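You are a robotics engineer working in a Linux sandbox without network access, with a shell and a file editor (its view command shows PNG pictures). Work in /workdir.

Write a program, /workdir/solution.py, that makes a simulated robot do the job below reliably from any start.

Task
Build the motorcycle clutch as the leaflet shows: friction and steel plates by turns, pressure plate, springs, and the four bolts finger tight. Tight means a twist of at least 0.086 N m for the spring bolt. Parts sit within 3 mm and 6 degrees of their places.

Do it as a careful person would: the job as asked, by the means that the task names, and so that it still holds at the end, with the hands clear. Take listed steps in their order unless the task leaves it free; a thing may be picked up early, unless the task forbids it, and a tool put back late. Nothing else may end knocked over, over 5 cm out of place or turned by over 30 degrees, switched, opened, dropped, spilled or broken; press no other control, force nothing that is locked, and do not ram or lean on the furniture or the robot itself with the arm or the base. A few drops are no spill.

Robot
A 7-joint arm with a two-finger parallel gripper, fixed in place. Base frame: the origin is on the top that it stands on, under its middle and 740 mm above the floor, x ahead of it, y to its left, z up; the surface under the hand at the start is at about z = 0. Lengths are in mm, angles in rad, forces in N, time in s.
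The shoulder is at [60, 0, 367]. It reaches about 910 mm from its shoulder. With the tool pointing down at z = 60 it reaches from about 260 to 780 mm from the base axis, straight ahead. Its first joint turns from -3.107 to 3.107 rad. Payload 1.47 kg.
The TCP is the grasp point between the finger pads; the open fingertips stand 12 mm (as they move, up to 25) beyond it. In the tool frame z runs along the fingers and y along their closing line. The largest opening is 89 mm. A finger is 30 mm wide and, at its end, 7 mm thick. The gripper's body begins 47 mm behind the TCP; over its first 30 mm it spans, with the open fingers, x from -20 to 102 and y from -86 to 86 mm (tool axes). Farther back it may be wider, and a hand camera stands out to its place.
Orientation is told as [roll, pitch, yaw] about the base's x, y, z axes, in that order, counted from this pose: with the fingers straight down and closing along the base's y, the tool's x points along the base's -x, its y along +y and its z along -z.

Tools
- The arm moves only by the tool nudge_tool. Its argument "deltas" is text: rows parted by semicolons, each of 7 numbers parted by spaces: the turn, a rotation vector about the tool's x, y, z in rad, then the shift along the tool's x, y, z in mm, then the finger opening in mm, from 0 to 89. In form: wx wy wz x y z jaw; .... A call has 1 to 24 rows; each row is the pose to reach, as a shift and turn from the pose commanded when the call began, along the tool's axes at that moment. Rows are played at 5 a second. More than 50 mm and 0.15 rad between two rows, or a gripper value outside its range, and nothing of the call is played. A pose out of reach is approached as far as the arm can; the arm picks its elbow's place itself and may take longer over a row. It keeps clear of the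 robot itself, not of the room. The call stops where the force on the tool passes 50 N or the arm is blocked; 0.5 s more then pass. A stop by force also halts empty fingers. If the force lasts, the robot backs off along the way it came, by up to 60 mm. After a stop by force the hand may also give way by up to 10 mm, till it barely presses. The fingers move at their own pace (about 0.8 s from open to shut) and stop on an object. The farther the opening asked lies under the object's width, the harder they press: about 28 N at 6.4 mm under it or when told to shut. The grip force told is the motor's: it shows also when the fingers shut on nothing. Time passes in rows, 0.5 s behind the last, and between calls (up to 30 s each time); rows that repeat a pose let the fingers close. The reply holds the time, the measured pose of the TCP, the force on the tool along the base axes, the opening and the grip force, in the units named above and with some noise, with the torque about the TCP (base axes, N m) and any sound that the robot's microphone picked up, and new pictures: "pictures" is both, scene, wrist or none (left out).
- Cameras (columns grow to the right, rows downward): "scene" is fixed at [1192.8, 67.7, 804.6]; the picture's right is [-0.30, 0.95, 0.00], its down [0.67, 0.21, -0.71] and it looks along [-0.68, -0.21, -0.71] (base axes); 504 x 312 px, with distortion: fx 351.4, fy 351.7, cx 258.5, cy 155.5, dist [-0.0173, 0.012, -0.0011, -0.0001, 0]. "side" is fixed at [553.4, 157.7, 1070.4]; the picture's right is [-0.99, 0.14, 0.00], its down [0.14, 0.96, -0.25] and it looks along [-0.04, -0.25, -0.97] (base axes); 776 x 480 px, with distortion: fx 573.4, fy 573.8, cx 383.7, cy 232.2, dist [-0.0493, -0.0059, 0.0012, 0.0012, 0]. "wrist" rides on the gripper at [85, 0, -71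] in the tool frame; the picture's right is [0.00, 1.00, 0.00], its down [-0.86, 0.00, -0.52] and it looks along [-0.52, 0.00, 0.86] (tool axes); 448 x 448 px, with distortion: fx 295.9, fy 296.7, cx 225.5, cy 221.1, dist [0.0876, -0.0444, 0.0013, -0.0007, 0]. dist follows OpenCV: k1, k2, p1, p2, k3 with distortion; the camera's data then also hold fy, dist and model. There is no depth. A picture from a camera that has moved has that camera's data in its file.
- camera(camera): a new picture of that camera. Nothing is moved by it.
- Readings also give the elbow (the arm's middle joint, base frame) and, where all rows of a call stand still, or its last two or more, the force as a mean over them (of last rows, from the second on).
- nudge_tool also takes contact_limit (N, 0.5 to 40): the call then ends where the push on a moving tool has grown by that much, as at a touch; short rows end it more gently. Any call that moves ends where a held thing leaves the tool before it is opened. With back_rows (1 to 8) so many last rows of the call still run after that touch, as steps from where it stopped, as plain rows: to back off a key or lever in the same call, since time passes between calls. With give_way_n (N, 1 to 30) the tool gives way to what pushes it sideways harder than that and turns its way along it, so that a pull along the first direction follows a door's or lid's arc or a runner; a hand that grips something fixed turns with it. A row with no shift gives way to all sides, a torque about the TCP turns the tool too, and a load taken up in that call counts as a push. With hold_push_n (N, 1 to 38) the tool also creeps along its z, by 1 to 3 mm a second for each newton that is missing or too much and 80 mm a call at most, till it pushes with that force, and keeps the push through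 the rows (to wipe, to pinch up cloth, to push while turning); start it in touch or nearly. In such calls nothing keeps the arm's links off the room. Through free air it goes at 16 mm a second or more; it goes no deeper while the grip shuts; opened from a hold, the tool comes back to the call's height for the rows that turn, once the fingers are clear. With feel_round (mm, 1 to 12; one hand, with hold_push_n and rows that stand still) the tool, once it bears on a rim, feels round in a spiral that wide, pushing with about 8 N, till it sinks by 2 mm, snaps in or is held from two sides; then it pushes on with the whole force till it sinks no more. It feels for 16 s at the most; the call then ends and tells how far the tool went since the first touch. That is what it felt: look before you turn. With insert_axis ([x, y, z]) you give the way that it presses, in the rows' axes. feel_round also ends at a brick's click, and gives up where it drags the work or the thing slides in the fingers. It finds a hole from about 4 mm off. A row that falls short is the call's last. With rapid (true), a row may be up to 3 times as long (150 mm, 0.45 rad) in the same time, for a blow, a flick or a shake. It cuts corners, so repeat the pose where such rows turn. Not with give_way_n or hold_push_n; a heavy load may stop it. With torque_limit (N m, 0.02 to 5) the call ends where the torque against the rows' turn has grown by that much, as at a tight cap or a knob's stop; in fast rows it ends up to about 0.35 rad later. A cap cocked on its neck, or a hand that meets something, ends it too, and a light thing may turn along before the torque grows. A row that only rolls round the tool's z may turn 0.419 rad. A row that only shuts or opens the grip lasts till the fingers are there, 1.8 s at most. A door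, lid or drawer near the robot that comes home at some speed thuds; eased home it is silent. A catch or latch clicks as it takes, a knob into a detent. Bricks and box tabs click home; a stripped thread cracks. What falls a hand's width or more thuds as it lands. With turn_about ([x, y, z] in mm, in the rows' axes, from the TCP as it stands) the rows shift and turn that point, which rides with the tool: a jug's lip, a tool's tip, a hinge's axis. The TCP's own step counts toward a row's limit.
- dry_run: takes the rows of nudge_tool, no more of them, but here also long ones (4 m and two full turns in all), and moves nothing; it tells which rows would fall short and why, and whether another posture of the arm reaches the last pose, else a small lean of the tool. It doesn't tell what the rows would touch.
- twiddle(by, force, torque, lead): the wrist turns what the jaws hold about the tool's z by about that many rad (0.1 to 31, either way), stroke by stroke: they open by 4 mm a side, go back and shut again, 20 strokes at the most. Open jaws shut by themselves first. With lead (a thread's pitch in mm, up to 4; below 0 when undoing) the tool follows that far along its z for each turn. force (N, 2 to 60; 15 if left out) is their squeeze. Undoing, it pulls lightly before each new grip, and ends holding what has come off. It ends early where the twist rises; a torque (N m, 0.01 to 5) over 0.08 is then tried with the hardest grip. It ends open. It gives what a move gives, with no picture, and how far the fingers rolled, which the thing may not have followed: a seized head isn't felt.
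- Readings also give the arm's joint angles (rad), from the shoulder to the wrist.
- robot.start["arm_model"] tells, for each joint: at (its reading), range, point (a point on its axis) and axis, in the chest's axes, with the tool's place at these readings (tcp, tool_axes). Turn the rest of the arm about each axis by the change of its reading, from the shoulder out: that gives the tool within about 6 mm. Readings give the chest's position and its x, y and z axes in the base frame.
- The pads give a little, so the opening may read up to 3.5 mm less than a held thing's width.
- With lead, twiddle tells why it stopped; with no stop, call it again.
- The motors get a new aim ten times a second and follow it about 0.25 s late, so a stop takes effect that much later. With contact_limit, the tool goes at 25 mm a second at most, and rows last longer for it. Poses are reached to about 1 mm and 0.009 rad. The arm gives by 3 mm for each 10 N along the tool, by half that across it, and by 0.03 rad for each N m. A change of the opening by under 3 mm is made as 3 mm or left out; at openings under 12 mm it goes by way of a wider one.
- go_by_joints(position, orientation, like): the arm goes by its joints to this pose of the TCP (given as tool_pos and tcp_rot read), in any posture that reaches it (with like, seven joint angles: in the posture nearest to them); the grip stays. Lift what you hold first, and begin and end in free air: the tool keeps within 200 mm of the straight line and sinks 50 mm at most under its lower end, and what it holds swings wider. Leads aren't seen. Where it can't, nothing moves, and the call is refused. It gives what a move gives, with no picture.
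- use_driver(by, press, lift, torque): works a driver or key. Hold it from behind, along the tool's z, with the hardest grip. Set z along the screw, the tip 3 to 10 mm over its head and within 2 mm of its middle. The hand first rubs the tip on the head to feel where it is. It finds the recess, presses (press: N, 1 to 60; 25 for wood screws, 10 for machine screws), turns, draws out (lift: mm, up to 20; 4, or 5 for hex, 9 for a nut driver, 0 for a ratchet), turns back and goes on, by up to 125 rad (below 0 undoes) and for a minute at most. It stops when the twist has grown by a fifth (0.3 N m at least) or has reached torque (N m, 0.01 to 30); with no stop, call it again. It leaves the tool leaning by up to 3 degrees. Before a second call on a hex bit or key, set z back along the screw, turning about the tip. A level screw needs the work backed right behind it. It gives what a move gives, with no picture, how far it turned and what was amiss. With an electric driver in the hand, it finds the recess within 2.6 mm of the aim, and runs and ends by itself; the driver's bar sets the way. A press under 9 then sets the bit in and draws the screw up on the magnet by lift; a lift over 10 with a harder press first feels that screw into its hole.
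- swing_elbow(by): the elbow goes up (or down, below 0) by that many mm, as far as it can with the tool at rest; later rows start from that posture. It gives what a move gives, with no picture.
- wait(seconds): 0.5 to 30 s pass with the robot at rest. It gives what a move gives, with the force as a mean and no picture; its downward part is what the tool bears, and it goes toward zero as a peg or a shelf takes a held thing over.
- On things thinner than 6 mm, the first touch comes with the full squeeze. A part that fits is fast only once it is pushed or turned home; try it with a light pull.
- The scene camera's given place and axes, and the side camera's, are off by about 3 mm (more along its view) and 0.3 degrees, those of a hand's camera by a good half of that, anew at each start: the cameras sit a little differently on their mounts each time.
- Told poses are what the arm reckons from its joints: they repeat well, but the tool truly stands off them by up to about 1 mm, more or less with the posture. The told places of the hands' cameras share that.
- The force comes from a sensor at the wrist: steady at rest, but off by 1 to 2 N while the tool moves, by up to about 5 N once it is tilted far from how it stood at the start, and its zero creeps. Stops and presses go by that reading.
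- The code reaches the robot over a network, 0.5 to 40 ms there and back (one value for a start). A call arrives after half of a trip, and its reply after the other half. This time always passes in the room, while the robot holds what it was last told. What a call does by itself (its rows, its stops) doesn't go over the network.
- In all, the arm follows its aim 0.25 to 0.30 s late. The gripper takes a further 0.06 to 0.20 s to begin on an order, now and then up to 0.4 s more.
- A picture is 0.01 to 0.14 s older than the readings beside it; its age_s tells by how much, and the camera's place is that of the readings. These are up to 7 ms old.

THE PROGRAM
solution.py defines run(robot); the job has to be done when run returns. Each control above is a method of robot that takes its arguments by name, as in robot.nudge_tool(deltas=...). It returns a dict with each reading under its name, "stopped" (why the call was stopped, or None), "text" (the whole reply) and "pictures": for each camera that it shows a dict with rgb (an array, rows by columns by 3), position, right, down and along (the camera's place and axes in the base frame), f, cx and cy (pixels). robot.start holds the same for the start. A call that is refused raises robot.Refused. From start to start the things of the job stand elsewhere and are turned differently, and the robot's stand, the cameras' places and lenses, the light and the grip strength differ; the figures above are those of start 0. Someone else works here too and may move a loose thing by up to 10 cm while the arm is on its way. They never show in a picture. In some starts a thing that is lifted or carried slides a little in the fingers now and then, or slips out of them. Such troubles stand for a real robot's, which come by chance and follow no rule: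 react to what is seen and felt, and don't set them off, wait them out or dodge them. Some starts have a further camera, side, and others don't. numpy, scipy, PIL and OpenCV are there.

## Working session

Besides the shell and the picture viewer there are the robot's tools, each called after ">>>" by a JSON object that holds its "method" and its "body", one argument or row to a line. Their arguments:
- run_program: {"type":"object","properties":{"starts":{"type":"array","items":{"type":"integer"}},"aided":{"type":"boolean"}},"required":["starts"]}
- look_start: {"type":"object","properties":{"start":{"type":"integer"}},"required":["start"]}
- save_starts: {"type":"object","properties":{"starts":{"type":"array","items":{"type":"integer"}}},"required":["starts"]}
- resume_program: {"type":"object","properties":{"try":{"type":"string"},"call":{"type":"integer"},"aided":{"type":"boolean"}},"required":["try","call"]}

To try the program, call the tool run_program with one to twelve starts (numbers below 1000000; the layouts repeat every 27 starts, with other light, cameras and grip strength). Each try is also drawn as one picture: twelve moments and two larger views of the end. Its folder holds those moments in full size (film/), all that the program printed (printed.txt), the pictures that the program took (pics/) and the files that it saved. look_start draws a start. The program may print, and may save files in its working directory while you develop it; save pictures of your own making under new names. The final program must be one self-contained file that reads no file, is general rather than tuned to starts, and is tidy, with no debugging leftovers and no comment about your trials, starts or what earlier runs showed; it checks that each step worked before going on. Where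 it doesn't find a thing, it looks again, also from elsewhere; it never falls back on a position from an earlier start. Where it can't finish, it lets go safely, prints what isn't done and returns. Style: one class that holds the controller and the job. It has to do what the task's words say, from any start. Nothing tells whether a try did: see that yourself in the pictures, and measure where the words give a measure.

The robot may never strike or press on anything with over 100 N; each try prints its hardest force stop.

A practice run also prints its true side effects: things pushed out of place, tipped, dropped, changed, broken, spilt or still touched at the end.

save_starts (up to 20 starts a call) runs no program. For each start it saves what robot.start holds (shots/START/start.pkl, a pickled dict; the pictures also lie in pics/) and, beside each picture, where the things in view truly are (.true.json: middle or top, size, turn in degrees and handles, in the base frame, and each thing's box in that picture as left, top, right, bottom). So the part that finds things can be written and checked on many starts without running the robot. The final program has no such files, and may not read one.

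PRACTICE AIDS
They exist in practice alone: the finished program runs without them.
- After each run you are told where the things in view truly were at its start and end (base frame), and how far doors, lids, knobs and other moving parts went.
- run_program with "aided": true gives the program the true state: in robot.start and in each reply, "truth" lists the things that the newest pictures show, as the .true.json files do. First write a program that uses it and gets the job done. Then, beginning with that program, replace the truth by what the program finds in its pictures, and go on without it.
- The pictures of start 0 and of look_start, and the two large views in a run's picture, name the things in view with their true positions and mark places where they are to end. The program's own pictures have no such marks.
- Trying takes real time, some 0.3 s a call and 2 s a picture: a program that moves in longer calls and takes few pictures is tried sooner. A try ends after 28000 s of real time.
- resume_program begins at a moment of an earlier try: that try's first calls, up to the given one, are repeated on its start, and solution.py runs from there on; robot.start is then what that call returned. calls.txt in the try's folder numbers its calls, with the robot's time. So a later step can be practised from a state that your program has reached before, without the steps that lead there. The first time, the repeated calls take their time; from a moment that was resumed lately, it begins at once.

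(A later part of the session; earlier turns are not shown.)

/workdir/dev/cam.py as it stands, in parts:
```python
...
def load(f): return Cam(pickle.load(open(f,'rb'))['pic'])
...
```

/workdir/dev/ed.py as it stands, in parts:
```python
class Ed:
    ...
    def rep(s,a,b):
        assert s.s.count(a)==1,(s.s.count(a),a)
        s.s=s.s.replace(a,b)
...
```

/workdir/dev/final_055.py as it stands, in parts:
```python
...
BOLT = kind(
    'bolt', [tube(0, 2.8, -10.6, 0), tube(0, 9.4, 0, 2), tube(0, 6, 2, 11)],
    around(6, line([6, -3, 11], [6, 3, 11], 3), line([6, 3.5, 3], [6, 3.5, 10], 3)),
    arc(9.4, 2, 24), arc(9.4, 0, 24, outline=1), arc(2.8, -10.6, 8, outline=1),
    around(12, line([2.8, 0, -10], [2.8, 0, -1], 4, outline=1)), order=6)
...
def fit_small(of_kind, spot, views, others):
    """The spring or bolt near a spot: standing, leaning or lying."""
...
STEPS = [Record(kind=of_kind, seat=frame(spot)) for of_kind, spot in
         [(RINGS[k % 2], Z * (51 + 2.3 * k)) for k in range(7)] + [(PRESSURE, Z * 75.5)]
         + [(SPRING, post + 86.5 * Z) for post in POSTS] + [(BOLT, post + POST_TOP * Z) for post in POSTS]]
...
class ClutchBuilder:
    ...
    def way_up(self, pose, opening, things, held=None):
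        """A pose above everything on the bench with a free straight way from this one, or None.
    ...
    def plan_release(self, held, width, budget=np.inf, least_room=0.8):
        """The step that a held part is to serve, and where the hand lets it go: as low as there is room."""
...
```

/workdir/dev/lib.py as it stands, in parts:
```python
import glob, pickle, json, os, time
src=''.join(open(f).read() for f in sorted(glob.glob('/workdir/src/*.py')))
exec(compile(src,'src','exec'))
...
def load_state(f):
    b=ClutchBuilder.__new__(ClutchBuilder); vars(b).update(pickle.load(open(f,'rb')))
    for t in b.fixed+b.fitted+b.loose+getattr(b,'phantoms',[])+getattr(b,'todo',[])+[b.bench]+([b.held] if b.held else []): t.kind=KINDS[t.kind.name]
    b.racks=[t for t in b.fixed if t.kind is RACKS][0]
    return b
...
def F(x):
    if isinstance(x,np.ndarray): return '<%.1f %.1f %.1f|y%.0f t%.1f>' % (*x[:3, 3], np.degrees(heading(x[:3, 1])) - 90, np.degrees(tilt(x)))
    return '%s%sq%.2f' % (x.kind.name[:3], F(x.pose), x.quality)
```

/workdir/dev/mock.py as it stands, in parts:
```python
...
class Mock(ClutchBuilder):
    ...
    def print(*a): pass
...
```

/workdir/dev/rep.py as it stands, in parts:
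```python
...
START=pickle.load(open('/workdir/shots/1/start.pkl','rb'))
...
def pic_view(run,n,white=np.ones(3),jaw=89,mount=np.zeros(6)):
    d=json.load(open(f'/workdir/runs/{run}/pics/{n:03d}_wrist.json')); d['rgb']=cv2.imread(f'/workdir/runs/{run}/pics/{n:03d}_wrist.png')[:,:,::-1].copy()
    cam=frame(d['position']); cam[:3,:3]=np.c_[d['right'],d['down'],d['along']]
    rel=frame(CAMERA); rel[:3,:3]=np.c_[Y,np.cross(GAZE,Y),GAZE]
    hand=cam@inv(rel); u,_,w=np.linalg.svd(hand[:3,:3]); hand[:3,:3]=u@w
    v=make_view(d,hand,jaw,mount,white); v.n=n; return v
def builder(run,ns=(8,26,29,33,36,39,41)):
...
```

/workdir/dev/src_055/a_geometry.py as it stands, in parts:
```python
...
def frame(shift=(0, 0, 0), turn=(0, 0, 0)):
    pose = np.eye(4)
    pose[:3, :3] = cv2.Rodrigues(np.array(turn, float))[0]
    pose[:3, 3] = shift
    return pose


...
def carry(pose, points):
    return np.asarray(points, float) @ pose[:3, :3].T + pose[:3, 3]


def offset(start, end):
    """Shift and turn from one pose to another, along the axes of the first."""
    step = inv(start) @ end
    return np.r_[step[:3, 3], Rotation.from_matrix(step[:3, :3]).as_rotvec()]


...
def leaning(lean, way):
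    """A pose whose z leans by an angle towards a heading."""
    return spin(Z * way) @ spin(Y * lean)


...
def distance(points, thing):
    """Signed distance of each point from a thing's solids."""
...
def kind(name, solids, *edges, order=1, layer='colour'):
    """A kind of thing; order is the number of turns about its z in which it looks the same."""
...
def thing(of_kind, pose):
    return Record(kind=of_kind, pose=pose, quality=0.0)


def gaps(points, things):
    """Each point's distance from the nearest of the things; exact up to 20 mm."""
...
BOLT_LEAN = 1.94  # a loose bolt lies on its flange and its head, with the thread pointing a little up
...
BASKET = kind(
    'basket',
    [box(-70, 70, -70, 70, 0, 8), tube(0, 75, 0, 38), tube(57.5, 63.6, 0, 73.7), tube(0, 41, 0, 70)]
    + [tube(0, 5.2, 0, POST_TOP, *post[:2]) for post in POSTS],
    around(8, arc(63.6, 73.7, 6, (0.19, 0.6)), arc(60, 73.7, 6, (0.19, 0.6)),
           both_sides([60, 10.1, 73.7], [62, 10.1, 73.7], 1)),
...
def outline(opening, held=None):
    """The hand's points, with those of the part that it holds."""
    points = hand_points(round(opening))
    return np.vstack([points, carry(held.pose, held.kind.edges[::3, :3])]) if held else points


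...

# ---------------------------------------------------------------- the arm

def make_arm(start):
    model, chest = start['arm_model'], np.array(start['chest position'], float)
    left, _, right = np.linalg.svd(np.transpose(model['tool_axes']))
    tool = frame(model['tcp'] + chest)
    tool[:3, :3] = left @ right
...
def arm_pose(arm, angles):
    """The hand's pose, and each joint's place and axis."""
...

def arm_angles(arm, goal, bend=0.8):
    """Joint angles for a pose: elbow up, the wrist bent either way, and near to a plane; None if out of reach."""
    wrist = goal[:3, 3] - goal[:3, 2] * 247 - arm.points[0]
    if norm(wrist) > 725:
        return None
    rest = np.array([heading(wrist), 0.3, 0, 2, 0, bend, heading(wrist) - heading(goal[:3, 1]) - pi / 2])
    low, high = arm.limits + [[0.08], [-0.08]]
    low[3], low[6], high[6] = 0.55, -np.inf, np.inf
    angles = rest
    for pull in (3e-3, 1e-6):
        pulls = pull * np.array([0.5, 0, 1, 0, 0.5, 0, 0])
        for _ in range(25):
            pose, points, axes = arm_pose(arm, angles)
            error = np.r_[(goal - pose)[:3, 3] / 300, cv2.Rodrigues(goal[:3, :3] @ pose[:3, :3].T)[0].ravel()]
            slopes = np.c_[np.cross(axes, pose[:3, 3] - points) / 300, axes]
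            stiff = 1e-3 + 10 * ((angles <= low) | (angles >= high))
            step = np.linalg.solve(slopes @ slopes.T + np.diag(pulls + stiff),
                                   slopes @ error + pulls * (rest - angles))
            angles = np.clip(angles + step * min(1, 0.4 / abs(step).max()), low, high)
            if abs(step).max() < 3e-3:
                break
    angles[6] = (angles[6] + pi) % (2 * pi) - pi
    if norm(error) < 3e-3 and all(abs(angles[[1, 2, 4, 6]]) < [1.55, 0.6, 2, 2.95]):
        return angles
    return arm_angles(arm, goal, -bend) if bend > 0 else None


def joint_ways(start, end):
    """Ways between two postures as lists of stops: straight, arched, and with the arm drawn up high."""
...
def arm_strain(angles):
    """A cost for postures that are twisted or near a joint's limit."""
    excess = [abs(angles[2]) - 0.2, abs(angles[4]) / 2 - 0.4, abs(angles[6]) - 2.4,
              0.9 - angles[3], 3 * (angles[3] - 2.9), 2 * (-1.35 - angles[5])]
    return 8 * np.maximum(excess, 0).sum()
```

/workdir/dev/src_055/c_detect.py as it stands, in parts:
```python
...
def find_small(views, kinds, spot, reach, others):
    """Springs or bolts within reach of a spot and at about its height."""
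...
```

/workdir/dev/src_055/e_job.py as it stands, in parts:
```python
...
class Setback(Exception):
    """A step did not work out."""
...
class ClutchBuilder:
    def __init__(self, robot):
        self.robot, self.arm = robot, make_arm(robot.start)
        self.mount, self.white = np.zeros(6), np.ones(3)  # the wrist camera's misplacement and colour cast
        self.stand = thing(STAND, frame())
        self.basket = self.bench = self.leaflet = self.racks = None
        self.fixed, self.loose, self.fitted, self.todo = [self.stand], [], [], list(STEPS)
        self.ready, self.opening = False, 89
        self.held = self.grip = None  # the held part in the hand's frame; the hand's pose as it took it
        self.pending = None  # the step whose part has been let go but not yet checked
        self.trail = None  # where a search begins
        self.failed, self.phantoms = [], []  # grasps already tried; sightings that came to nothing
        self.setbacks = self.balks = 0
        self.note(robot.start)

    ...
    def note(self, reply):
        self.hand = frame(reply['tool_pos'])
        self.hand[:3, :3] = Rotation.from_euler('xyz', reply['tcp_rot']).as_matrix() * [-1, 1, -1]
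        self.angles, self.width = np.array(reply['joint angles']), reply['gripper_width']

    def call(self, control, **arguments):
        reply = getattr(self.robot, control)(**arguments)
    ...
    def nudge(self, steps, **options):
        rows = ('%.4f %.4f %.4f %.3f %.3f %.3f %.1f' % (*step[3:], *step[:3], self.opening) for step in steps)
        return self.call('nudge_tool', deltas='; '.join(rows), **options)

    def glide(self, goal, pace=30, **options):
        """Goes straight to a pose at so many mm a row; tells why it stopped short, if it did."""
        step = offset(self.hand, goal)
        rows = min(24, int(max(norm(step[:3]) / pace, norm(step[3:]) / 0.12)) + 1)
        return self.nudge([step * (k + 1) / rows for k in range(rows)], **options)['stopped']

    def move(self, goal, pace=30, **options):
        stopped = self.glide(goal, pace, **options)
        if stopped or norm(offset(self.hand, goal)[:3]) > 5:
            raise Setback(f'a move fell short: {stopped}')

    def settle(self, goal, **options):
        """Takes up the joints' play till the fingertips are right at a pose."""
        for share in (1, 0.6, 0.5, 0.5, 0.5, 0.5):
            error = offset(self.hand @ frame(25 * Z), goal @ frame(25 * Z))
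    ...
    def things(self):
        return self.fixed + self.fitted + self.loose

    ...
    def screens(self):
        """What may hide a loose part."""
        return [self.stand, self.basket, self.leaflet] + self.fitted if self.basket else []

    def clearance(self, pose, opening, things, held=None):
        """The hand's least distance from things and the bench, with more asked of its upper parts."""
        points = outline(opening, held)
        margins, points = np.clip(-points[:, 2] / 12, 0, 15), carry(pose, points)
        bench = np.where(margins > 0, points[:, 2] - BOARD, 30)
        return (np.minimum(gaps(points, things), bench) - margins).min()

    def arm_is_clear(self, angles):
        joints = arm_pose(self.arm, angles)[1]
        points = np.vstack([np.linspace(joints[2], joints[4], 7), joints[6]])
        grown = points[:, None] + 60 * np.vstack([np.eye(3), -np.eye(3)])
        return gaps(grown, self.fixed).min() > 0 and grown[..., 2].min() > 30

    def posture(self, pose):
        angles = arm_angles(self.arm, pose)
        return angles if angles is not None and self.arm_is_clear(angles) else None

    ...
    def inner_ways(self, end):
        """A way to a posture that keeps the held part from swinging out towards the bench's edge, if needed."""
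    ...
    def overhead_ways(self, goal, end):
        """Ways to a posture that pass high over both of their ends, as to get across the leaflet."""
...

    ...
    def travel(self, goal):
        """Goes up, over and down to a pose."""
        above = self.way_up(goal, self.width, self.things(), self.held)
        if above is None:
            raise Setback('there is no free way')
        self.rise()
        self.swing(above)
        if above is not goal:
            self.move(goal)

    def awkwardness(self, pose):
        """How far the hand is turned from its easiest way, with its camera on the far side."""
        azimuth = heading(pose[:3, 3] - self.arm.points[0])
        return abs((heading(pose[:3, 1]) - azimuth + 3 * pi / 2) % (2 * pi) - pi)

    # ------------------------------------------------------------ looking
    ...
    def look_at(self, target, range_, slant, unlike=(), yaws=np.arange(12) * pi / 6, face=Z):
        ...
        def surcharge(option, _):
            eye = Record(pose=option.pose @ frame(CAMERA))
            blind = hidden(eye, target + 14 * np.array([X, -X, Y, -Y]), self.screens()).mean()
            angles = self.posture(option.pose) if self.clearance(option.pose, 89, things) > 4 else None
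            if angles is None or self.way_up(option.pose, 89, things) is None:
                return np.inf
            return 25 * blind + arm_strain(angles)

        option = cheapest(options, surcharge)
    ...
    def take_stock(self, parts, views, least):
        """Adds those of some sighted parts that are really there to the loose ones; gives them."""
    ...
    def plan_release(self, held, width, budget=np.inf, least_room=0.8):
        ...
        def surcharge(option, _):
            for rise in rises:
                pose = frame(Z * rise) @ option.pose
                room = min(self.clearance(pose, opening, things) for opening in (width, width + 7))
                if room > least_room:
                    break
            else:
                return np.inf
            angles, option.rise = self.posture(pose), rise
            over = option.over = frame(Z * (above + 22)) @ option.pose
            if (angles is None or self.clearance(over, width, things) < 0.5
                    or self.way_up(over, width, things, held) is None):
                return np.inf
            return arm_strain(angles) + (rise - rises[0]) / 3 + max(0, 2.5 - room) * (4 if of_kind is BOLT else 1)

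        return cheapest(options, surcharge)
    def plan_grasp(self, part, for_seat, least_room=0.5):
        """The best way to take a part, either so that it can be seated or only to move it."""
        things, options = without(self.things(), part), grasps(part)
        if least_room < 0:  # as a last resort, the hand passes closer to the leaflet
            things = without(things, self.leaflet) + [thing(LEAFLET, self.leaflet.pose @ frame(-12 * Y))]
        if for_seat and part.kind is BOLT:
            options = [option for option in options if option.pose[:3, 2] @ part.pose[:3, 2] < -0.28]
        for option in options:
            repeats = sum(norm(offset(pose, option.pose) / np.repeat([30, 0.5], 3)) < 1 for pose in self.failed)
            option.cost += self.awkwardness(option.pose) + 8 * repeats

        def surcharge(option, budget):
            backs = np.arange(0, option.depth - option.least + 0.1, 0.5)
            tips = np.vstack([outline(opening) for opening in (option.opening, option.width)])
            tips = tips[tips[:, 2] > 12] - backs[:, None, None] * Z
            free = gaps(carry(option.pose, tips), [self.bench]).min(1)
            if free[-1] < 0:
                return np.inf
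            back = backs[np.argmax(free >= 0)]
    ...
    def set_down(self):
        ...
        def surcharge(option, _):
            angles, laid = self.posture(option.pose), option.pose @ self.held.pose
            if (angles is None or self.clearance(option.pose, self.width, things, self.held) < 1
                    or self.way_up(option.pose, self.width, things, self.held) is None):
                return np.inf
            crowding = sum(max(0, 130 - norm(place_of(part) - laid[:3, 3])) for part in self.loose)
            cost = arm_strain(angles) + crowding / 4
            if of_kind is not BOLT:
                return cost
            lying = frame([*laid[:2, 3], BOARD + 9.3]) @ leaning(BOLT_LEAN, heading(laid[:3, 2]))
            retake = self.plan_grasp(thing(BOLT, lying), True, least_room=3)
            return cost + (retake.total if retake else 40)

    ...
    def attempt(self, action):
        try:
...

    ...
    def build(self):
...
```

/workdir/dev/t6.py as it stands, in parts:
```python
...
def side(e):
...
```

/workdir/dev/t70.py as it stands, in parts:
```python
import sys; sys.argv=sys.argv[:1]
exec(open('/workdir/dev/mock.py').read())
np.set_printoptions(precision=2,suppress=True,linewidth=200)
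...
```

View /workdir/v/m.png

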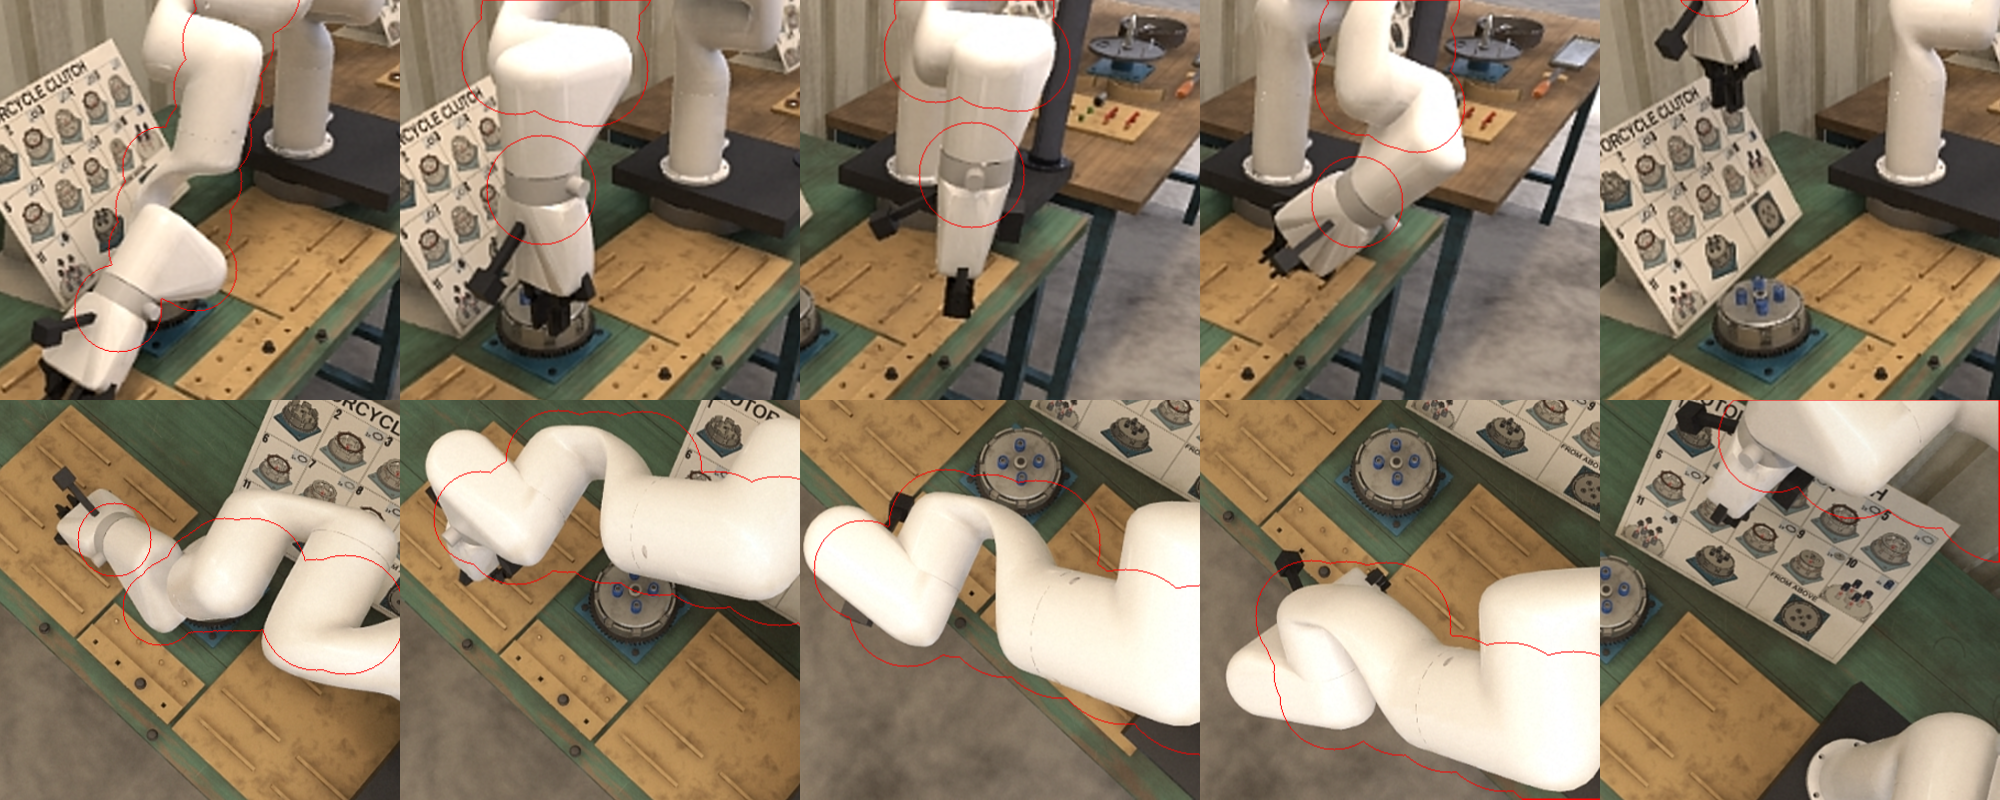

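```bash
cd /workdir; cat > /tmp/e.py <<'EOF'
exec(open('/workdir/dev/ed.py').read())
with Ed('src/e_job.py') as e:
    e.rep("""        joints = arm_pose(self.arm, angles)[1]
        points = np.vstack([np.linspace(joints[2], joints[4], 7), joints[6]])
        grown = points[:, None] + 60 * np.vstack([np.eye(3), -np.eye(3)])
        return gaps(grown, self.fixed).min() > 0 and grown[..., 2].min() > 30
""","""        centres = arm_balls(self.arm, angles)
        return centres[:, 2].min() > BALL + 30 and all(distance(centres, one).min() > BALL for one in self.things())
""")
with Ed('src/a_geometry.py') as e:
    e.rep("""# ---------------------------------------------------------------- the arm

""","""# ---------------------------------------------------------------- the arm

BALL = 55


""")
    e.rep("""def arm_angles(arm, goal, bend=0.8):
""","""def arm_balls(arm, angles):
    \"\"\"Centres of balls of radius BALL that cover the arm from elbow to wrist; both hinges bulge to one side.\"\"\"
    _, joints, axes = arm_pose(arm, angles)
    forearm = joints[4] - np.linspace(0, 340, 7)[:, None] * axes[4]
    wrist = np.vstack([forearm[:3] - 60 * axes[5], forearm[0] + 25 * axes[5]])
    elbow = np.array([joints[3], forearm[-1]]) - 60 * axes[3]
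    return np.vstack([joints[[2, 3, 6]], forearm, wrist, elbow])


def arm_angles(arm, goal, bend=0.8):
""")
EOF
python3 /tmp/e.py; cat > dev/t82.py <<'EOF'
exec(open('/workdir/dev/rep.py').read())
import re
arm=make_arm(START)
q=np.array([0.297, 1.169, -0.117, 1.662, 0.312, -0.578, 0.01]); B=thing(BASKET,frame([510,17,0])); print('184 posture: ball clearance',distance(arm_balls(arm,q),B).min()-BALL)
# clearances of postures that were really taken in logged runs
for run in sorted(glob.glob('runs/04[345]_*')):
    fs=sorted(glob.glob(run+'/state*.pkl'),key=lambda f:int(re.findall(r'(\d+)\.pkl',f)[0])); worst={}
    for f in fs:
        s=load_state(f) if pickle.load(open(f,'rb'))['ready'] else None
        if not s: continue
        c=arm_balls(s.arm,s.angles)
        for t in s.things():
            d=distance(c,t).min()-BALL
            if d<worst.get(t.kind.name,(25,))[0]: worst[t.kind.name]=(round(float(d)),f.split('state')[1][:-4])
    print(run[5:],worst)
EOF
python3 dev/t82.py; grep -c OK dev/mockA.txt dev/mockB.txt; grep -v OK dev/mockA.txt dev/mockB.txt | cut -c1-170; head -1 dev/mockB.txt; tail -1 dev/mockA.txt dev/mockB.txt; ls -la dev/mock*.txt
```

```text
184 posture: ball clearance -17.570912621137403
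043_start122 {}
043_start131 {}
043_start132 {}
043_start133 {'stand': (5, '198')}
043_start134 {'stand': (22, '280')}
043_start135 {'stand': (20, '374')}
043_start136 {'stand': (22, '233')}
043_start137 {}
043_start138 {'stand': (2, '195')}
043_start139 {}
043_start140 {'leaflet': (-16, '332'), 'wall and what stands along it': (6, '332')}
043_start141 {}
044_start142 {}
044_start143 {}
044_start144 {}
044_start145 {'stand': (17, '336')}
044_start146 {}
044_start147 {}
044_start148 {}
044_start149 {}
044_start150 {}
044_start151 {}
044_start152 {'leaflet': (-8, '332')}
044_start153 {'leaflet': (-5, '142')}
045_start143 {}
045_start154 {}
045_start155 {'stand': (-13, '632')}
045_start156 {}
045_start157 {'stand': (4, '210'), 'leaflet': (-40, '328'), 'wall and what stands along it': (25, '328')}
045_start158 {'stand': (7, '442'), 'leaflet': (-13, '626')}
045_start159 {}
045_start160 {'stand': (3, '259')}
045_start161 {}
045_start162 {'stand': (-14, '816')}
045_start163 {'stand': (20, '266')}
045_start170 {}
dev/mockA.txt:37
dev/mockB.txt:40
dev/mockA.txt:27 stand [ 503. -100.] FAILED 6 254s 
dev/mockA.txt:     4 there is no way to take the friction plate [fetch] <339.5 -20.0 18.3|y0 t0.1> 
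dev/mockA.txt:     6 there is no way to take the friction plate [fetch] <339.5 -20.0 18.3|y0 t0.1>
dev/mockA.txt:31 stand [ 460. -167.] FAILED 6 197s 
dev/mockA.txt:     4 there is no way to take the friction plate [fetch] <339.0 -19.3 18.4|y0 t0.2> 
dev/mockA.txt:     6 there is no way to take the friction plate [fetch] <339.0 -19.3 18.4|y0 t0.2>
dev/mockA.txt:     12 the bolt has to be taken anew [place] <97.6 232.8 10.1|y83 t70.6>
dev/mockA.txt:     12 the bolt has to be taken anew [place] <-97.6 232.8 10.1|y-263 t70.6>
dev/mockB.txt:     13 the bolt has to be taken anew [place] <185.2 61.4 15.9|y-104 t69.3>
dev/mockB.txt:     13 the bolt has to be taken anew [place] <-185.2 61.4 15.9|y-193 t69.3> 
dev/mockB.txt:     15 there is no free way [place>travel>swing] <-185.0 60.0 15.3|y-223 t68.8> 
dev/mockB.txt:     15 the bolt has to be taken anew [place] <-185.0 60.0 15.3|y-223 t68.8>
dev/mockB.txt:1018 stand [-540.   83.] FAILED 7 29s 
dev/mockB.txt:     7 there is no free way [fetch>find>inspect>look_at>travel>swing] <-331.6 -17.3 15.6|y6 t0.0>
dev/mockB.txt:     12 the bolt has to be taken anew [place] <-97.6 232.8 10.1|y-263 t70.6>
1000 stand [-510.  -17.] OK 16 77s
-rw-r--r-- 1 agent agent 1778 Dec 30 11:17 dev/mockA.txt
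-rw-r--r-- 1 agent agent 1916 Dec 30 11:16 dev/mockB.txttail: option used in invalid context -- 1
```

```bash
cd /workdir; export OMP_NUM_THREADS=1 OPENBLAS_NUM_THREADS=1; (python3 dev/mock.py 2 42 > dev/mockC.txt 2>&1 & python3 dev/mock.py 1000 1042 > dev/mockD.txt 2>&1 & wait); cat dev/mockC.txt dev/mockD.txt | cut -c1-170
```

```text
Still running in the background as job /tmp/bash_jobs.1000/88ab0fb4e5bd (pid 16437).
```

```bash
cd /workdir; md5sum solution.py dev/final_055.py; cat /tmp/bash_jobs.1000/88ab0fb4e5bd/rc 2>&1; cat dev/mockC.txt dev/mockD.txt | cut -c1-170
```

```text
9895fac157f48d21037b2c885c56cdc7  solution.py
9895fac157f48d21037b2c885c56cdc7  dev/final_055.py
0
2 stand [510. -67.] OK 16 25s
3 stand [510. -67.] OK 16 83s
4 stand [-407. -269.] OK 16 16s
5 stand [-407. -269.] OK 16 18s
6 stand [ 460. -167.] OK 16 29s
7 stand [-540.   83.] OK 16 22s
8 stand [-407. -269.] OK 16 18s
9 stand [ 460. -217.] OK 16 17s
10 stand [ 407. -269.] OK 16 44s
11 stand [-510.  -17.] OK 16 39s
13 stand [-540.   83.] FAILED 7 25s 
     7 there is no free way [fetch>find>inspect>look_at>travel>swing] <-327.2 8.2 15.9|y-5 t0.1>
14 stand [510. -17.] OK 16 27s
15 stand [-540.   83.] OK 16 23s
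17 stand [ 407. -269.] OK 16 76s
18 stand [-557.  102.] OK 16 26s
19 stand [-428. -225.] OK 16 18s
20 stand [-539.   79.] OK 16 89s
21 stand [540. 133.] OK 16 25s
22 stand [ 413. -271.] OK 16 18s
23 stand [-525. -111.] OK 16 20s
24 stand [-460. -217.] OK 16 19s
25 stand [ 455. -187.] OK 16 35s
26 stand [519. -54.] OK 16 25s
27 stand [ 503. -100.] FAILED 6 188s 
     4 there is no way to take the friction plate [fetch] <339.5 -20.0 18.3|y0 t0.1> 
     6 there is no way to take the friction plate [fetch] <339.5 -20.0 18.3|y0 t0.1>
29 stand [-540.   83.] OK 16 36s
30 stand [-506. -106.] OK 16 63s
31 stand [ 460. -167.] FAILED 6 196s 
     4 there is no way to take the friction plate [fetch] <339.0 -19.3 18.4|y0 t0.2> 
     6 there is no way to take the friction plate [fetch] <339.0 -19.3 18.4|y0 t0.2>
32 stand [-510.  -67.] OK 16 22s
33 stand [-510.  -67.] OK 16 69s 
     12 the bolt has to be taken anew [place] <97.6 232.8 10.1|y83 t70.6>
34 stand [-504. -118.] OK 16 25s
35 stand [-510. -117.] OK 16 91s
36 stand [ 460. -217.] OK 16 38s
38 stand [-540.  133.] OK 16 31s
39 stand [-548.   86.] OK 16 46s
41 stand [-397. -203.] OK 16 34s
1000 stand [-510.  -17.] OK 16 52s
1001 stand [554.  66.] OK 16 28s
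1002 stand [ 410. -217.] OK 16 24s
1003 stand [-540.  133.] OK 16 65s
1004 stand [ 402. -264.] OK 16 19s
1005 stand [-454. -204.] OK 16 49s
1007 stand [-510. -117.] OK 16 58s 
     13 the bolt has to be taken anew [place] <185.2 61.4 15.9|y-104 t69.3>
1008 stand [-441. -198.] OK 16 57s
1009 stand [ 398. -256.] OK 16 43s
1010 stand [-407. -269.] OK 16 42s
1011 stand [523. 117.] OK 16 29s
1012 stand [-393. -269.] OK 16 18s
1013 stand [510. -17.] OK 16 33s
1014 stand [-410. -217.] OK 16 51s
1016 stand [-410. -217.] OK 16 50s
1017 stand [-540.   83.] OK 16 78s 
     13 the bolt has to be taken anew [place] <-185.2 61.4 15.9|y-193 t69.3>
1018 stand [-540.   83.] FAILED 7 26s 
     7 there is no free way [fetch>find>inspect>look_at>travel>swing] <-331.6 -17.3 15.6|y6 t0.0>
1019 stand [ 460. -217.] OK 16 20s
1020 stand [518. -83.] OK 16 83s 
     12 the bolt has to be taken anew [place] <-97.6 232.8 10.1|y-263 t70.6>
1021 stand [510. -17.] OK 16 32s
1022 stand [-510.  -67.] OK 16 19s
1023 stand [540. 133.] OK 16 22s
1024 stand [ 410. -217.] OK 16 49s
1025 stand [-417. -278.] OK 16 58s
1026 stand [-429. -214.] OK 16 54s
1028 stand [ 410. -217.] OK 16 56s
1029 stand [-423. -222.] OK 16 19s
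1030 stand [ 460. -217.] OK 16 45s
1031 stand [-540.   83.] OK 16 30s
1032 stand [ 460. -217.] OK 16 54s
1033 stand [-410. -217.] OK 16 21s
1034 stand [ 427. -203.] OK 16 80s
1035 stand [510. -17.] OK 16 64s
1037 stand [ 460. -217.] OK 16 57s
1038 stand [ 460. -167.] OK 16 32s
1039 stand [-460. -167.] OK 16 36s
1040 stand [540. 133.] OK 16 63s
1041 stand [-510.  -67.] OK 16 21s
```

```bash
cd /workdir; cat > dev/t83.py <<'EOF'
import sys; A=sys.argv[1:]; sys.argv=sys.argv[:1]
exec(open('/workdir/dev/mock.py').read())
_sw=Mock.swing
def sw(s,goal):
    try: return _sw(s,goal)
    except Setback:
        end=s.posture(goal); things=s.things(); pts=outline(s.width,s.held)
        print('from',F(s.hand),s.angles,'to',F(goal),end)
        def room(a):
            p=arm_pose(s.arm,a)[0]; return min(s.clearance(p,s.width,things,s.held),carry(p,pts)[:,2].min()-75)
        for way in s.inner_ways(end)+s.overhead_ways(goal,end)+joint_ways(s.angles,end):
            path=[st for a,b in zip([s.angles]+way.stops,way.stops) for st in np.linspace(a,b,15)[1:]]
            ac=[min((round(float(distance(arm_balls(s.arm,a),t).min()-BALL)),t.kind.name[:5]) for t in things) for a in path]
            r=[room(a) for a in path]; k=int(np.argmin(r)); p=arm_pose(s.arm,path[k])[0]
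            print(way.cost,'room %.0f at %d/%d'%(min(r),k,len(r)),min((round(s.clearance(p,s.width,[t])),t.kind.name[:5]) for t in things),'ends %.0f %.0f'%(room(s.angles),room(end)),'arm',min(ac),ac.index(min(ac)))
        raise SystemExit
Mock.swing=sw
b=Mock(int(A[0])); b.build()
EOF
python3 dev/t83.py 13 & python3 dev/t83.py 1018 > /tmp/b.txt; wait; cat /tmp/b.txt
```

```text
from <553.0 -83.0 175.2|y-180 t5.7> [-0.18  0.27  0.01  2.21  0.03  0.56 -0.2 ] to <183.1 -126.2 163.8|y-120 t40.1> [-1.33 -0.25 -0.02  2.9   0.51  1.1  -2.77]
0 room -10 at 6/14 (-10, 'leafl') ends 5 5 arm (25, 'leafl') 6
1.5 room -7 at 14/28 (-7, 'leafl') ends 5 5 arm (29, 'stand') 27
3.0 room 3 at 15/28 (3, 'leafl') ends 5 5 arm (29, 'stand') 27
5.0 room 5 at 0/28 (5, 'baske') ends 5 5 arm (-4, 'stand') 13
12 room -7 at 19/28 (-7, 'leafl') ends 5 5 arm (29, 'stand') 27
15 room -6 at 34/42 (-6, 'wall ') ends 5 5 arm (2, 'wall ') 27
from <553.0 -83.0 175.2|y-180 t5.7> [-0.18  0.27  0.01  2.21  0.03  0.56 -0.2 ] to <178.8 -151.6 163.5|y-120 t40.1> [-1.38 -0.16 -0.01  2.82  0.49  1.11 -2.79]
18 room -1 at 22/42 (-1, 'leafl') ends 5 5 arm (18, 'stand') 27
0 room -31 at 8/14 (-31, 'leafl') ends 5 5 arm (-40, 'leafl') 8
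1.5 room -27 at 17/28 (-27, 'leafl') ends 5 5 arm (-9, 'leafl') 18
3.0 room -26 at 20/28 (-26, 'leafl') ends 5 5 arm (16, 'leafl') 19
5.0 room -22 at 21/28 (-22, 'leafl') ends 5 5 arm (7, 'stand') 13
12 room -23 at 22/28 (-23, 'leafl') ends 5 5 arm (33, 'wall ') 23
15 room -18 at 34/42 (-18, 'wall ') ends 5 5 arm (-3, 'wall ') 27
```

```bash
cd /workdir; grep -c "no free way" runs/04*/printed.txt runs/05*/printed.txt | grep -v ":0"; cat > dev/t84.py <<'EOF'
exec(open('/workdir/dev/rep.py').read().replace("sorted(glob.glob('/workdir/src/*.py'))","x"))
exec(open('/workdir/dev/final_055.py').read())
run='055_start184'; s=builder(run); print(F(s.basket))
for n in (580,588,595,604):
    v=s.pv(n,19); print(n,F(v.hand),arm_angles(s.arm,v.hand))
v=s.pv(580,19); s.hand=v.hand; s.width=19
b=fit_small(BOLT,carry(v.hand,[0,0,18]),[v],()); print(F(b)); s.held=thing(BOLT,inv(v.hand)@b.pose); print(F(s.held))
s.todo=STEPS[12:]; s.fitted=[thing(st.kind,s.basket.pose@st.seat) for st in STEPS[:12]]
p=s.plan_release(s.held,19) or s.plan_release(s.held,19,least_room=-.7); above=s.way_up(p.over,19,s.things(),s.held)
print(F(p.over),F(above),s.posture(above),p.total,p.step.seat[:3,3]); q=s.posture(above)
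print('stand',s.clearance(above,19,[s.stand]),distance(arm_balls(s.arm,q),s.stand).min()-55)
EOF
python3 dev/t84.py
```

```text
runs/044_start143/printed.txt:2
runs/044_start153/printed.txt:1
runs/050_start155/printed.txt:1
runs/055_start184/printed.txt:2Traceback (most recent call last):
  File "/workdir/dev/t84.py", line 3, in <module>
    run='055_start184'; s=builder(run); print(F(s.basket))
                          ~~~~~~~^^^^^
  File "<string>", line 16, in builder
  File "<string>", line 8, in pic_view
FileNotFoundError: [Errno 2] No such file or directory: '/workdir/runs/055_start184/pics/026_wrist.json'
```

```bash
cd /workdir; ls runs/055_start184/pics | grep wrist.json | head -14 | tr '\n' ' '; grep -B6 "no free way" runs/044_start143/log.txt runs/044_start153/log.txt | cut -c1-220 | head -50
```

```text
000_wrist.json 005_wrist.json 007_wrist.json 008_wrist.json 011_wrist.json 021_wrist.json 025_wrist.json 029_wrist.json 031_wrist.json 034_wrist.json 036_wrist.json 039_wrist.json 041_wrist.json 044_wrist.json runs/044_start143/log.txt- 251   379  ===== pressure plate 7
runs/044_start143/log.txt- 253   382  inspect pre<881.8 134.4 16.4|y-0 t0.2>q0.70  
runs/044_start143/log.txt- 253   382  plan_grasp {cost=7.17 least=-1 depth=0.00 width=22 opening=28 pose=<871.9 134.5 46.7|y-180 t40.4> touch=False total=11.28}  
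runs/044_start143/log.txt- 263   396  pick  [20.70 pre<-11.7 0.0 29.4|y-180 t40.6>q0.00 [ 0.3  1.4 -0.2  0.9 -0.1  0.2  0.4]] 
runs/044_start143/log.txt- 264   397    measure_held pre<882.0 134.1 32.3|y-0 t0.1>q0.57 [pre<-11.6 0.2 29.4|y-180 t40.6>q0.57 20.70 v67 true-est [-0.  -0.1  1.7] tilt 0] 
runs/044_start143/log.txt- 264   397    plan_release {cost=0.41 step=step seat=<0.0 0.0 75.5|y0 t0.0> pose=<530.0 133.4 105.6|y-180 t40.6> rise=12.50 total=0.97}  
runs/044_start143/log.txt: 264   397  place RAISED Setback('there is no free way')
runs/044_start143/log.txt: 264   397  PRINT Setback: there is no free way.
runs/044_start143/log.txt- 265   398    measure_held pre<882.1 134.1 32.3|y-0 t0.1>q0.57 [pre<-11.6 0.2 29.5|y-180 t40.6>q0.57 20.70 v68 true-est [-0.1 -0.1  1.7] tilt 0] 
runs/044_start143/log.txt- 265   398    plan_release {cost=0.41 step=step seat=<0.0 0.0 75.5|y0 t0.0> pose=<530.0 133.4 105.6|y-180 t40.6> rise=12.50 total=0.94}  
runs/044_start143/log.txt: 265   398  place RAISED Setback('there is no free way')
runs/044_start143/log.txt: 265   398  PRINT Setback: there is no free way.
--
runs/044_start153/log.txt- 636  1144    * twiddle  [529.0, 97.8, 127.1] F [0.2, -0.1, 0.0] w 18.8 {'fingers rolled': 13.003, 'strokes': 6}
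runs/044_start153/log.txt- 638  1191    * twiddle the twist at the wrist rose to the torque asked for [529.0, 97.8, 124.8] F [0.1, -0.4, 0.3] w 18.8 {'fingers rolled': 9.809, 'strokes': 6}
runs/044_start153/log.txt- 652  1206  tighten  [-0.06 0.07 0.13 0.14] 
runs/044_start153/log.txt- 656  1211  sight_fitted bol<529.0 97.2 97.2|y-10 t2.9>q0.38 v136 
runs/044_start153/log.txt- 656  1211  ===== bolt 14
runs/044_start153/log.txt- 663  1222  inspect   (3s)
runs/044_start153/log.txt: 699  1350    PRINT A spot is left out of the search: there is no free way.
```

```bash
cd /workdir; sed -i 's/s=builder(run);/s=builder(run,(8,21,25,29,31,34,36));/' dev/t84.py; python3 dev/t84.py
```

```text
bas<510.3 17.5 -0.1|y0 t0.0>q0.56
580 <521.3 258.7 43.3|y87 t51.6> [ 0.86  1.21 -0.16  1.12 -0.43  1.53  2.56]
588 <433.9 -32.8 150.0|y29 t44.5> [-0.56  0.36  0.    2.92 -0.78 -0.87  2.75]
595 <401.1 -30.2 184.6|y19 t53.5> [-0.67  0.36 -0.02  3.05 -0.87 -1.1   2.85]
604 <763.8 80.7 42.8|y-183 t52.4> [ 0.27  1.17 -0.08  1.65  0.33 -0.59 -0.03]
bol<520.9 250.3 22.7|y89 t71.1>q0.32
bol<-10.9 0.0 19.4|y-2 t57.3>q0.00
<472.0 -13.0 130.8|y30 t57.3> <472.0 -13.0 195.3|y30 t57.3> [-0.35 -0.04  0.06  2.74  1.98  0.76  0.54] 17.565083505447795 [-19.09 -19.09  97.  ]
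stand 5.0 38.46906021211842
```

```bash
cd /workdir; cat > /tmp/e.py <<'EOF'
exec(open('/workdir/dev/ed.py').read())
with Ed('src/d_plan.py') as e:
    pass
import glob
def rep(a,b):
    hits=[f for f in glob.glob('src/*.py') if a in open(f).read()]
    assert len(hits)==1,(a,hits)
    s=open(hits[0]).read(); assert s.count(a)==1,a; open(hits[0],'w').write(s.replace(a,b))
rep("""[], []  # grasps already tried; sightings that came to nothing""","""[], []  # poses already tried; sightings that came to nothing""")
rep("""        \"\"\"Goes up, over and down to a pose.\"\"\"
        above =""","""        \"\"\"Goes up, over and down to a pose, which counts as failed till it is reached.\"\"\"
        self.failed.append(goal)
        above =""")
rep("""        if above is not goal:
            self.move(goal)
""","""        if above is not goal:
            self.move(goal)
        self.failed.pop()

    def repeats(self, pose):
        \"\"\"A cost for each time that a pose like this one was tried in vain.\"\"\"
        return 8 * sum(norm(offset(tried, pose) / np.repeat([30, 0.5], 3)) < 1 for tried in self.failed)
""")
rep("""            return 25 * blind + arm_strain(angles)
""","""            return 25 * blind + arm_strain(angles) + self.repeats(option.pose)
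""")
rep("""            return arm_strain(angles) + (rise - rises[0]) / 3 + max(0, 2.5 - room) * (4 if of_kind is BOLT else 1)
""","""            cramp = max(0, 2.5 - room) * (4 if of_kind is BOLT else 1)
            return arm_strain(angles) + (rise - rises[0]) / 3 + cramp + self.repeats(over)
""")
rep("""            repeats = sum(norm(offset(pose, option.pose) / np.repeat([30, 0.5], 3)) < 1 for pose in self.failed)
            option.cost += self.awkwardness(option.pose) + 8 * repeats
""","""            option.cost += self.awkwardness(option.pose) + self.repeats(option.pose)
""")
rep("""            cost = arm_strain(angles) + crowding / 4
""","""            cost = arm_strain(angles) + crowding / 4 + self.repeats(option.pose)
""")
EOF
python3 /tmp/e.py; diff <(cat dev/src_055/*.py) <(cat src/*.py); export OMP_NUM_THREADS=1 OPENBLAS_NUM_THREADS=1; (python3 dev/mock.py 13 14; python3 dev/mock.py 33 34) & (python3 dev/mock.py 1018 1019; python3 dev/mock.py 1017 1018); wait
```

```text
239a240,242
> BALL = 55
> 
> 
261a265,273
> def arm_balls(arm, angles):
>     """Centres of balls of radius BALL that cover the arm from elbow to wrist; both hinges bulge to one side."""
>     _, joints, axes = arm_pose(arm, angles)
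>     forearm = joints[4] - np.linspace(0, 340, 7)[:, None] * axes[4]
>     wrist = np.vstack([forearm[:3] - 60 * axes[5], forearm[0] + 25 * axes[5]])
>     elbow = np.array([joints[3], forearm[-1]]) - 60 * axes[3]
>     return np.vstack([joints[[2, 3, 6]], forearm, wrist, elbow])
> 
> 
840c852
<         self.failed, self.phantoms = [], []  # grasps already tried; sightings that came to nothing
---
>         self.failed, self.phantoms = [], []  # poses already tried; sightings that came to nothing
913,916c925,926
<         joints = arm_pose(self.arm, angles)[1]
<         points = np.vstack([np.linspace(joints[2], joints[4], 7), joints[6]])
<         grown = points[:, None] + 60 * np.vstack([np.eye(3), -np.eye(3)])
<         return gaps(grown, self.fixed).min() > 0 and grown[..., 2].min() > 30
---
>         centres = arm_balls(self.arm, angles)
>         return centres[:, 2].min() > BALL + 30 and all(distance(centres, one).min() > BALL for one in self.things())
1006c1016,1017
<         """Goes up, over and down to a pose."""
---
>         """Goes up, over and down to a pose, which counts as failed till it is reached."""
>         self.failed.append(goal)
1013a1025,1029
>         self.failed.pop()
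> 
>     def repeats(self, pose):
>         """A cost for each time that a pose like this one was tried in vain."""
>         return 8 * sum(norm(offset(tried, pose) / np.repeat([30, 0.5], 3)) < 1 for tried in self.failed)
1042c1058
<             return 25 * blind + arm_strain(angles)
---
>             return 25 * blind + arm_strain(angles) + self.repeats(option.pose)
1262c1278,1279
<             return arm_strain(angles) + (rise - rises[0]) / 3 + max(0, 2.5 - room) * (4 if of_kind is BOLT else 1)
---
>             cramp = max(0, 2.5 - room) * (4 if of_kind is BOLT else 1)
>             return arm_strain(angles) + (rise - rises[0]) / 3 + cramp + self.repeats(over)
1274,1275c1291
<             repeats = sum(norm(offset(pose, option.pose) / np.repeat([30, 0.5], 3)) < 1 for pose in self.failed)
<             option.cost += self.awkwardness(option.pose) + 8 * repeats
---
>             option.cost += self.awkwardness(option.pose) + self.repeats(option.pose)
1419c1435
<             cost = arm_strain(angles) + crowding / 4
---
>             cost = arm_strain(angles) + crowding / 4 + self.repeats(option.pose)
1018 stand [-540.   83.] OK 16 30s 
     7 there is no free way [fetch>find>inspect>look_at>travel>swing] <-331.6 -17.3 15.6|y6 t0.0> 
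     7 there is no free way [fetch>pick>pick>travel>swing] <-331.6 -17.3 15.6|y6 t0.0>
13 stand [-540.   83.] OK 16 65s 
     7 there is no free way [fetch>find>inspect>look_at>travel>swing] <-327.2 8.2 15.9|y-5 t0.1>
1017 stand [-540.   83.] OK 16 87s 
     13 the bolt has to be taken anew [place] <-185.2 61.4 15.9|y-193 t69.3>
33 stand [-510.  -67.] OK 16 73s 
     12 the bolt has to be taken anew [place] <97.6 232.8 10.1|y83 t70.6>
```

```bash
cd /workdir; cat > /tmp/e.py <<'EOF'
import glob
def rep(a,b):
    hits=[f for f in glob.glob('src/*.py') if a in open(f).read()]
    assert len(hits)==1,(a,hits)
    s=open(hits[0]).read(); assert s.count(a)==1,a; open(hits[0],'w').write(s.replace(a,b))
rep("""        self.angles, self.width = np.array(reply['joint angles']), reply['gripper_width']
""","""        self.angles, self.width = np.array(reply['joint angles']), reply['gripper_width']
        self.arm_touches = 'leant on' in reply.get('text', '')
""")
rep("""    def move(self, goal, pace=30, **options):
        stopped = self.glide(goal, pace, **options)
        if stopped or norm""","""    def move(self, goal, pace=30, **options):
        \"\"\"Goes straight to a pose that has to be reached; where the arm itself meets something, it goes back.\"\"\"
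        start, was_free = self.hand, not self.arm_touches
        stopped = self.glide(goal, pace, **options)
        if was_free and self.arm_touches:
            self.glide(start, pace)
            raise Setback('the arm met something')
        if stopped or norm""")
EOF
grep -q arm_touches src/d_plan.py || python3 /tmp/e.py; grep -n arm_touches src/*.py; cat > dev/t85.py <<'EOF'
exec(open('/workdir/dev/rep.py').read())
print('text' in START, repr(START.get('text'))[:60])
run='055_start184'; s=builder(run,(8,21,25,29,31,34,36))
v=s.pv(575,25); b=fit_small(BOLT,np.array([520,249,12.]),[s.pv(573,25),v],()); print(F(b))
g=s.pv(580,19).hand; s.grip=frame(-16*Z)@g; s.held=thing(BOLT,inv(s.grip)@b.pose); print(F(s.held))
s.todo=STEPS[12:]; s.fitted=[thing(st.kind,s.basket.pose@st.seat) for st in STEPS[:12]]; s.opening=0
views=[s.pv(n) for n in (41,44)]
s.take_stock([p for n in (41,44,47,49) if os.path.exists(f'runs/{run}/pics/{n:03d}_wrist.json') for p in find_small([s.pv(n)],[BOLT],np.array([510,200,14.]),260,s.screens())],views[-1:],2)
s.loose=[thing(BOLT,frame(p)@leaning(BOLT_LEAN,0)) for p in ([662,248,10],[416,255,10])]+[thing(BOLT,frame([485,209,14]))]
pickle.dump({k:v for k,v in vars(s).items() if k not in('robot','pv')},open('runs/055_start184/state529.pkl','wb'))
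EOF
python3 dev/t85.py; cat > dev/hook.py <<'EOF'
b.opening=0
goal=frame([762.1,79.8,38]); goal[:3,:3]=b.hand[:3,:3]
print('before',b.hand[:3,3],b.arm_touches)
b.attempt(partial(b.move,goal))
print('after',b.hand[:3,3],b.arm_touches); b.nudge([np.zeros(6)]); print(b.arm_touches)
EOF
dev/mk
```

```text
src/e_job.py:58:        self.arm_touches = 'leant on' in reply.get('text', '')
src/e_job.py:82:        start, was_free = self.hand, not self.arm_touches
src/e_job.py:84:        if was_free and self.arm_touches:
True 't: 0.0\ntool_pos: [330.1, -330.8, 291.0]\ntcp_rot: [0.0, 0.
bol<520.1 249.8 6.3|y88 t86.4>q0.33
bol<-10.9 0.8 20.1|y-0 t41.9>q0.00
```

>>> {"method": "resume_program", "body": {
  "try": "055_start184",
  "call": 542
}}

```text
start 184: the program ran to its end; ended at 847 s after 3 calls; force stops 0; side effects: cl bolt1 is still touched; picture: runs/058_start184/film.png
truly, at the start (base frame, mm): friction plate middle [695.0, 157.0, 18.0], turned 180.0 degrees; steel plate middle [320.0, 160.0, 17.0], turned 175.0 degrees; friction plate middle [695.0, -3.0, 18.0], turned 180.0 degrees; steel plate middle [325.0, -3.0, 17.0], turned 180.0 degrees; friction plate middle [850.0, 157.0, 18.0], turned 180.0 degrees; steel plate middle [170.0, 157.0, 17.0], turned 180.0 degrees; friction plate middle [850.0, -3.0, 18.0], turned 180.0 degrees; pressure plate middle [192.0, 5.0, 18.0], turned -177.0 degrees; clutch spring middle [586.0, 142.0, 17.0], turned 7.0 degrees; clutch spring middle [538.0, 116.0, 8.0], turned 4.0 degrees; clutch spring middle [464.0, 107.0, 8.0], turned 4.0 degrees; clutch spring middle [413.0, 110.0, 11.0], turned -65.0 degrees; spring bolt middle [662.0, 248.0, 11.0], turned 61.0 degrees; spring bolt middle [520.0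, 249.0, 9.0], turned -92.0 degrees; spring bolt middle [485.0, 209.0, 14.0], turned 180.0 degrees; spring bolt middle [416.0, 255.0, 11.0], turned 119.0 degrees
truly, at the end (base frame, mm): friction plate middle [510.0, 17.0, 51.0], turned 90.0 degrees; steel plate middle [510.0, 16.0, 53.0], turned 90.0 degrees; friction plate middle [509.0, 16.0, 55.0], turned 90.0 degrees; steel plate middle [510.0, 17.0, 58.0], turned -134.0 degrees; friction plate middle [510.0, 16.0, 65.0], turned 90.0 degrees; steel plate middle [509.0, 16.0, 63.0], turned 90.0 degrees; friction plate middle [510.0, 16.0, 60.0], turned -90.0 degrees; pressure plate middle [510.0, 17.0, 78.0], turned -90.0 degrees; clutch spring middle [530.0, 36.0, 87.0], turned -27.0 degrees; clutch spring middle [491.0, -3.0, 87.0], turned -28.0 degrees; clutch spring middle [529.0, -3.0, 87.0], turned 83.0 degrees; clutch spring middle [491.0, 36.0, 87.0], turned -74.0 degrees; spring bolt middle [662.0, 248.0, 11.0], turned 61.0 degrees; spring bolt middle [771.0, 77.0, 146.0], turned -7.0 degrees; spring bolt middle [485.0, 209.0, 14.0], turned 180.0 degrees; spring bolt middle [416.0, 255.0, 11.0], turned 119.0 degrees
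before [761.1  78.  162.6] False
Setback: the arm met something.
after [761.2  78.9 163. ] True
False
fitted 0 real 497
```

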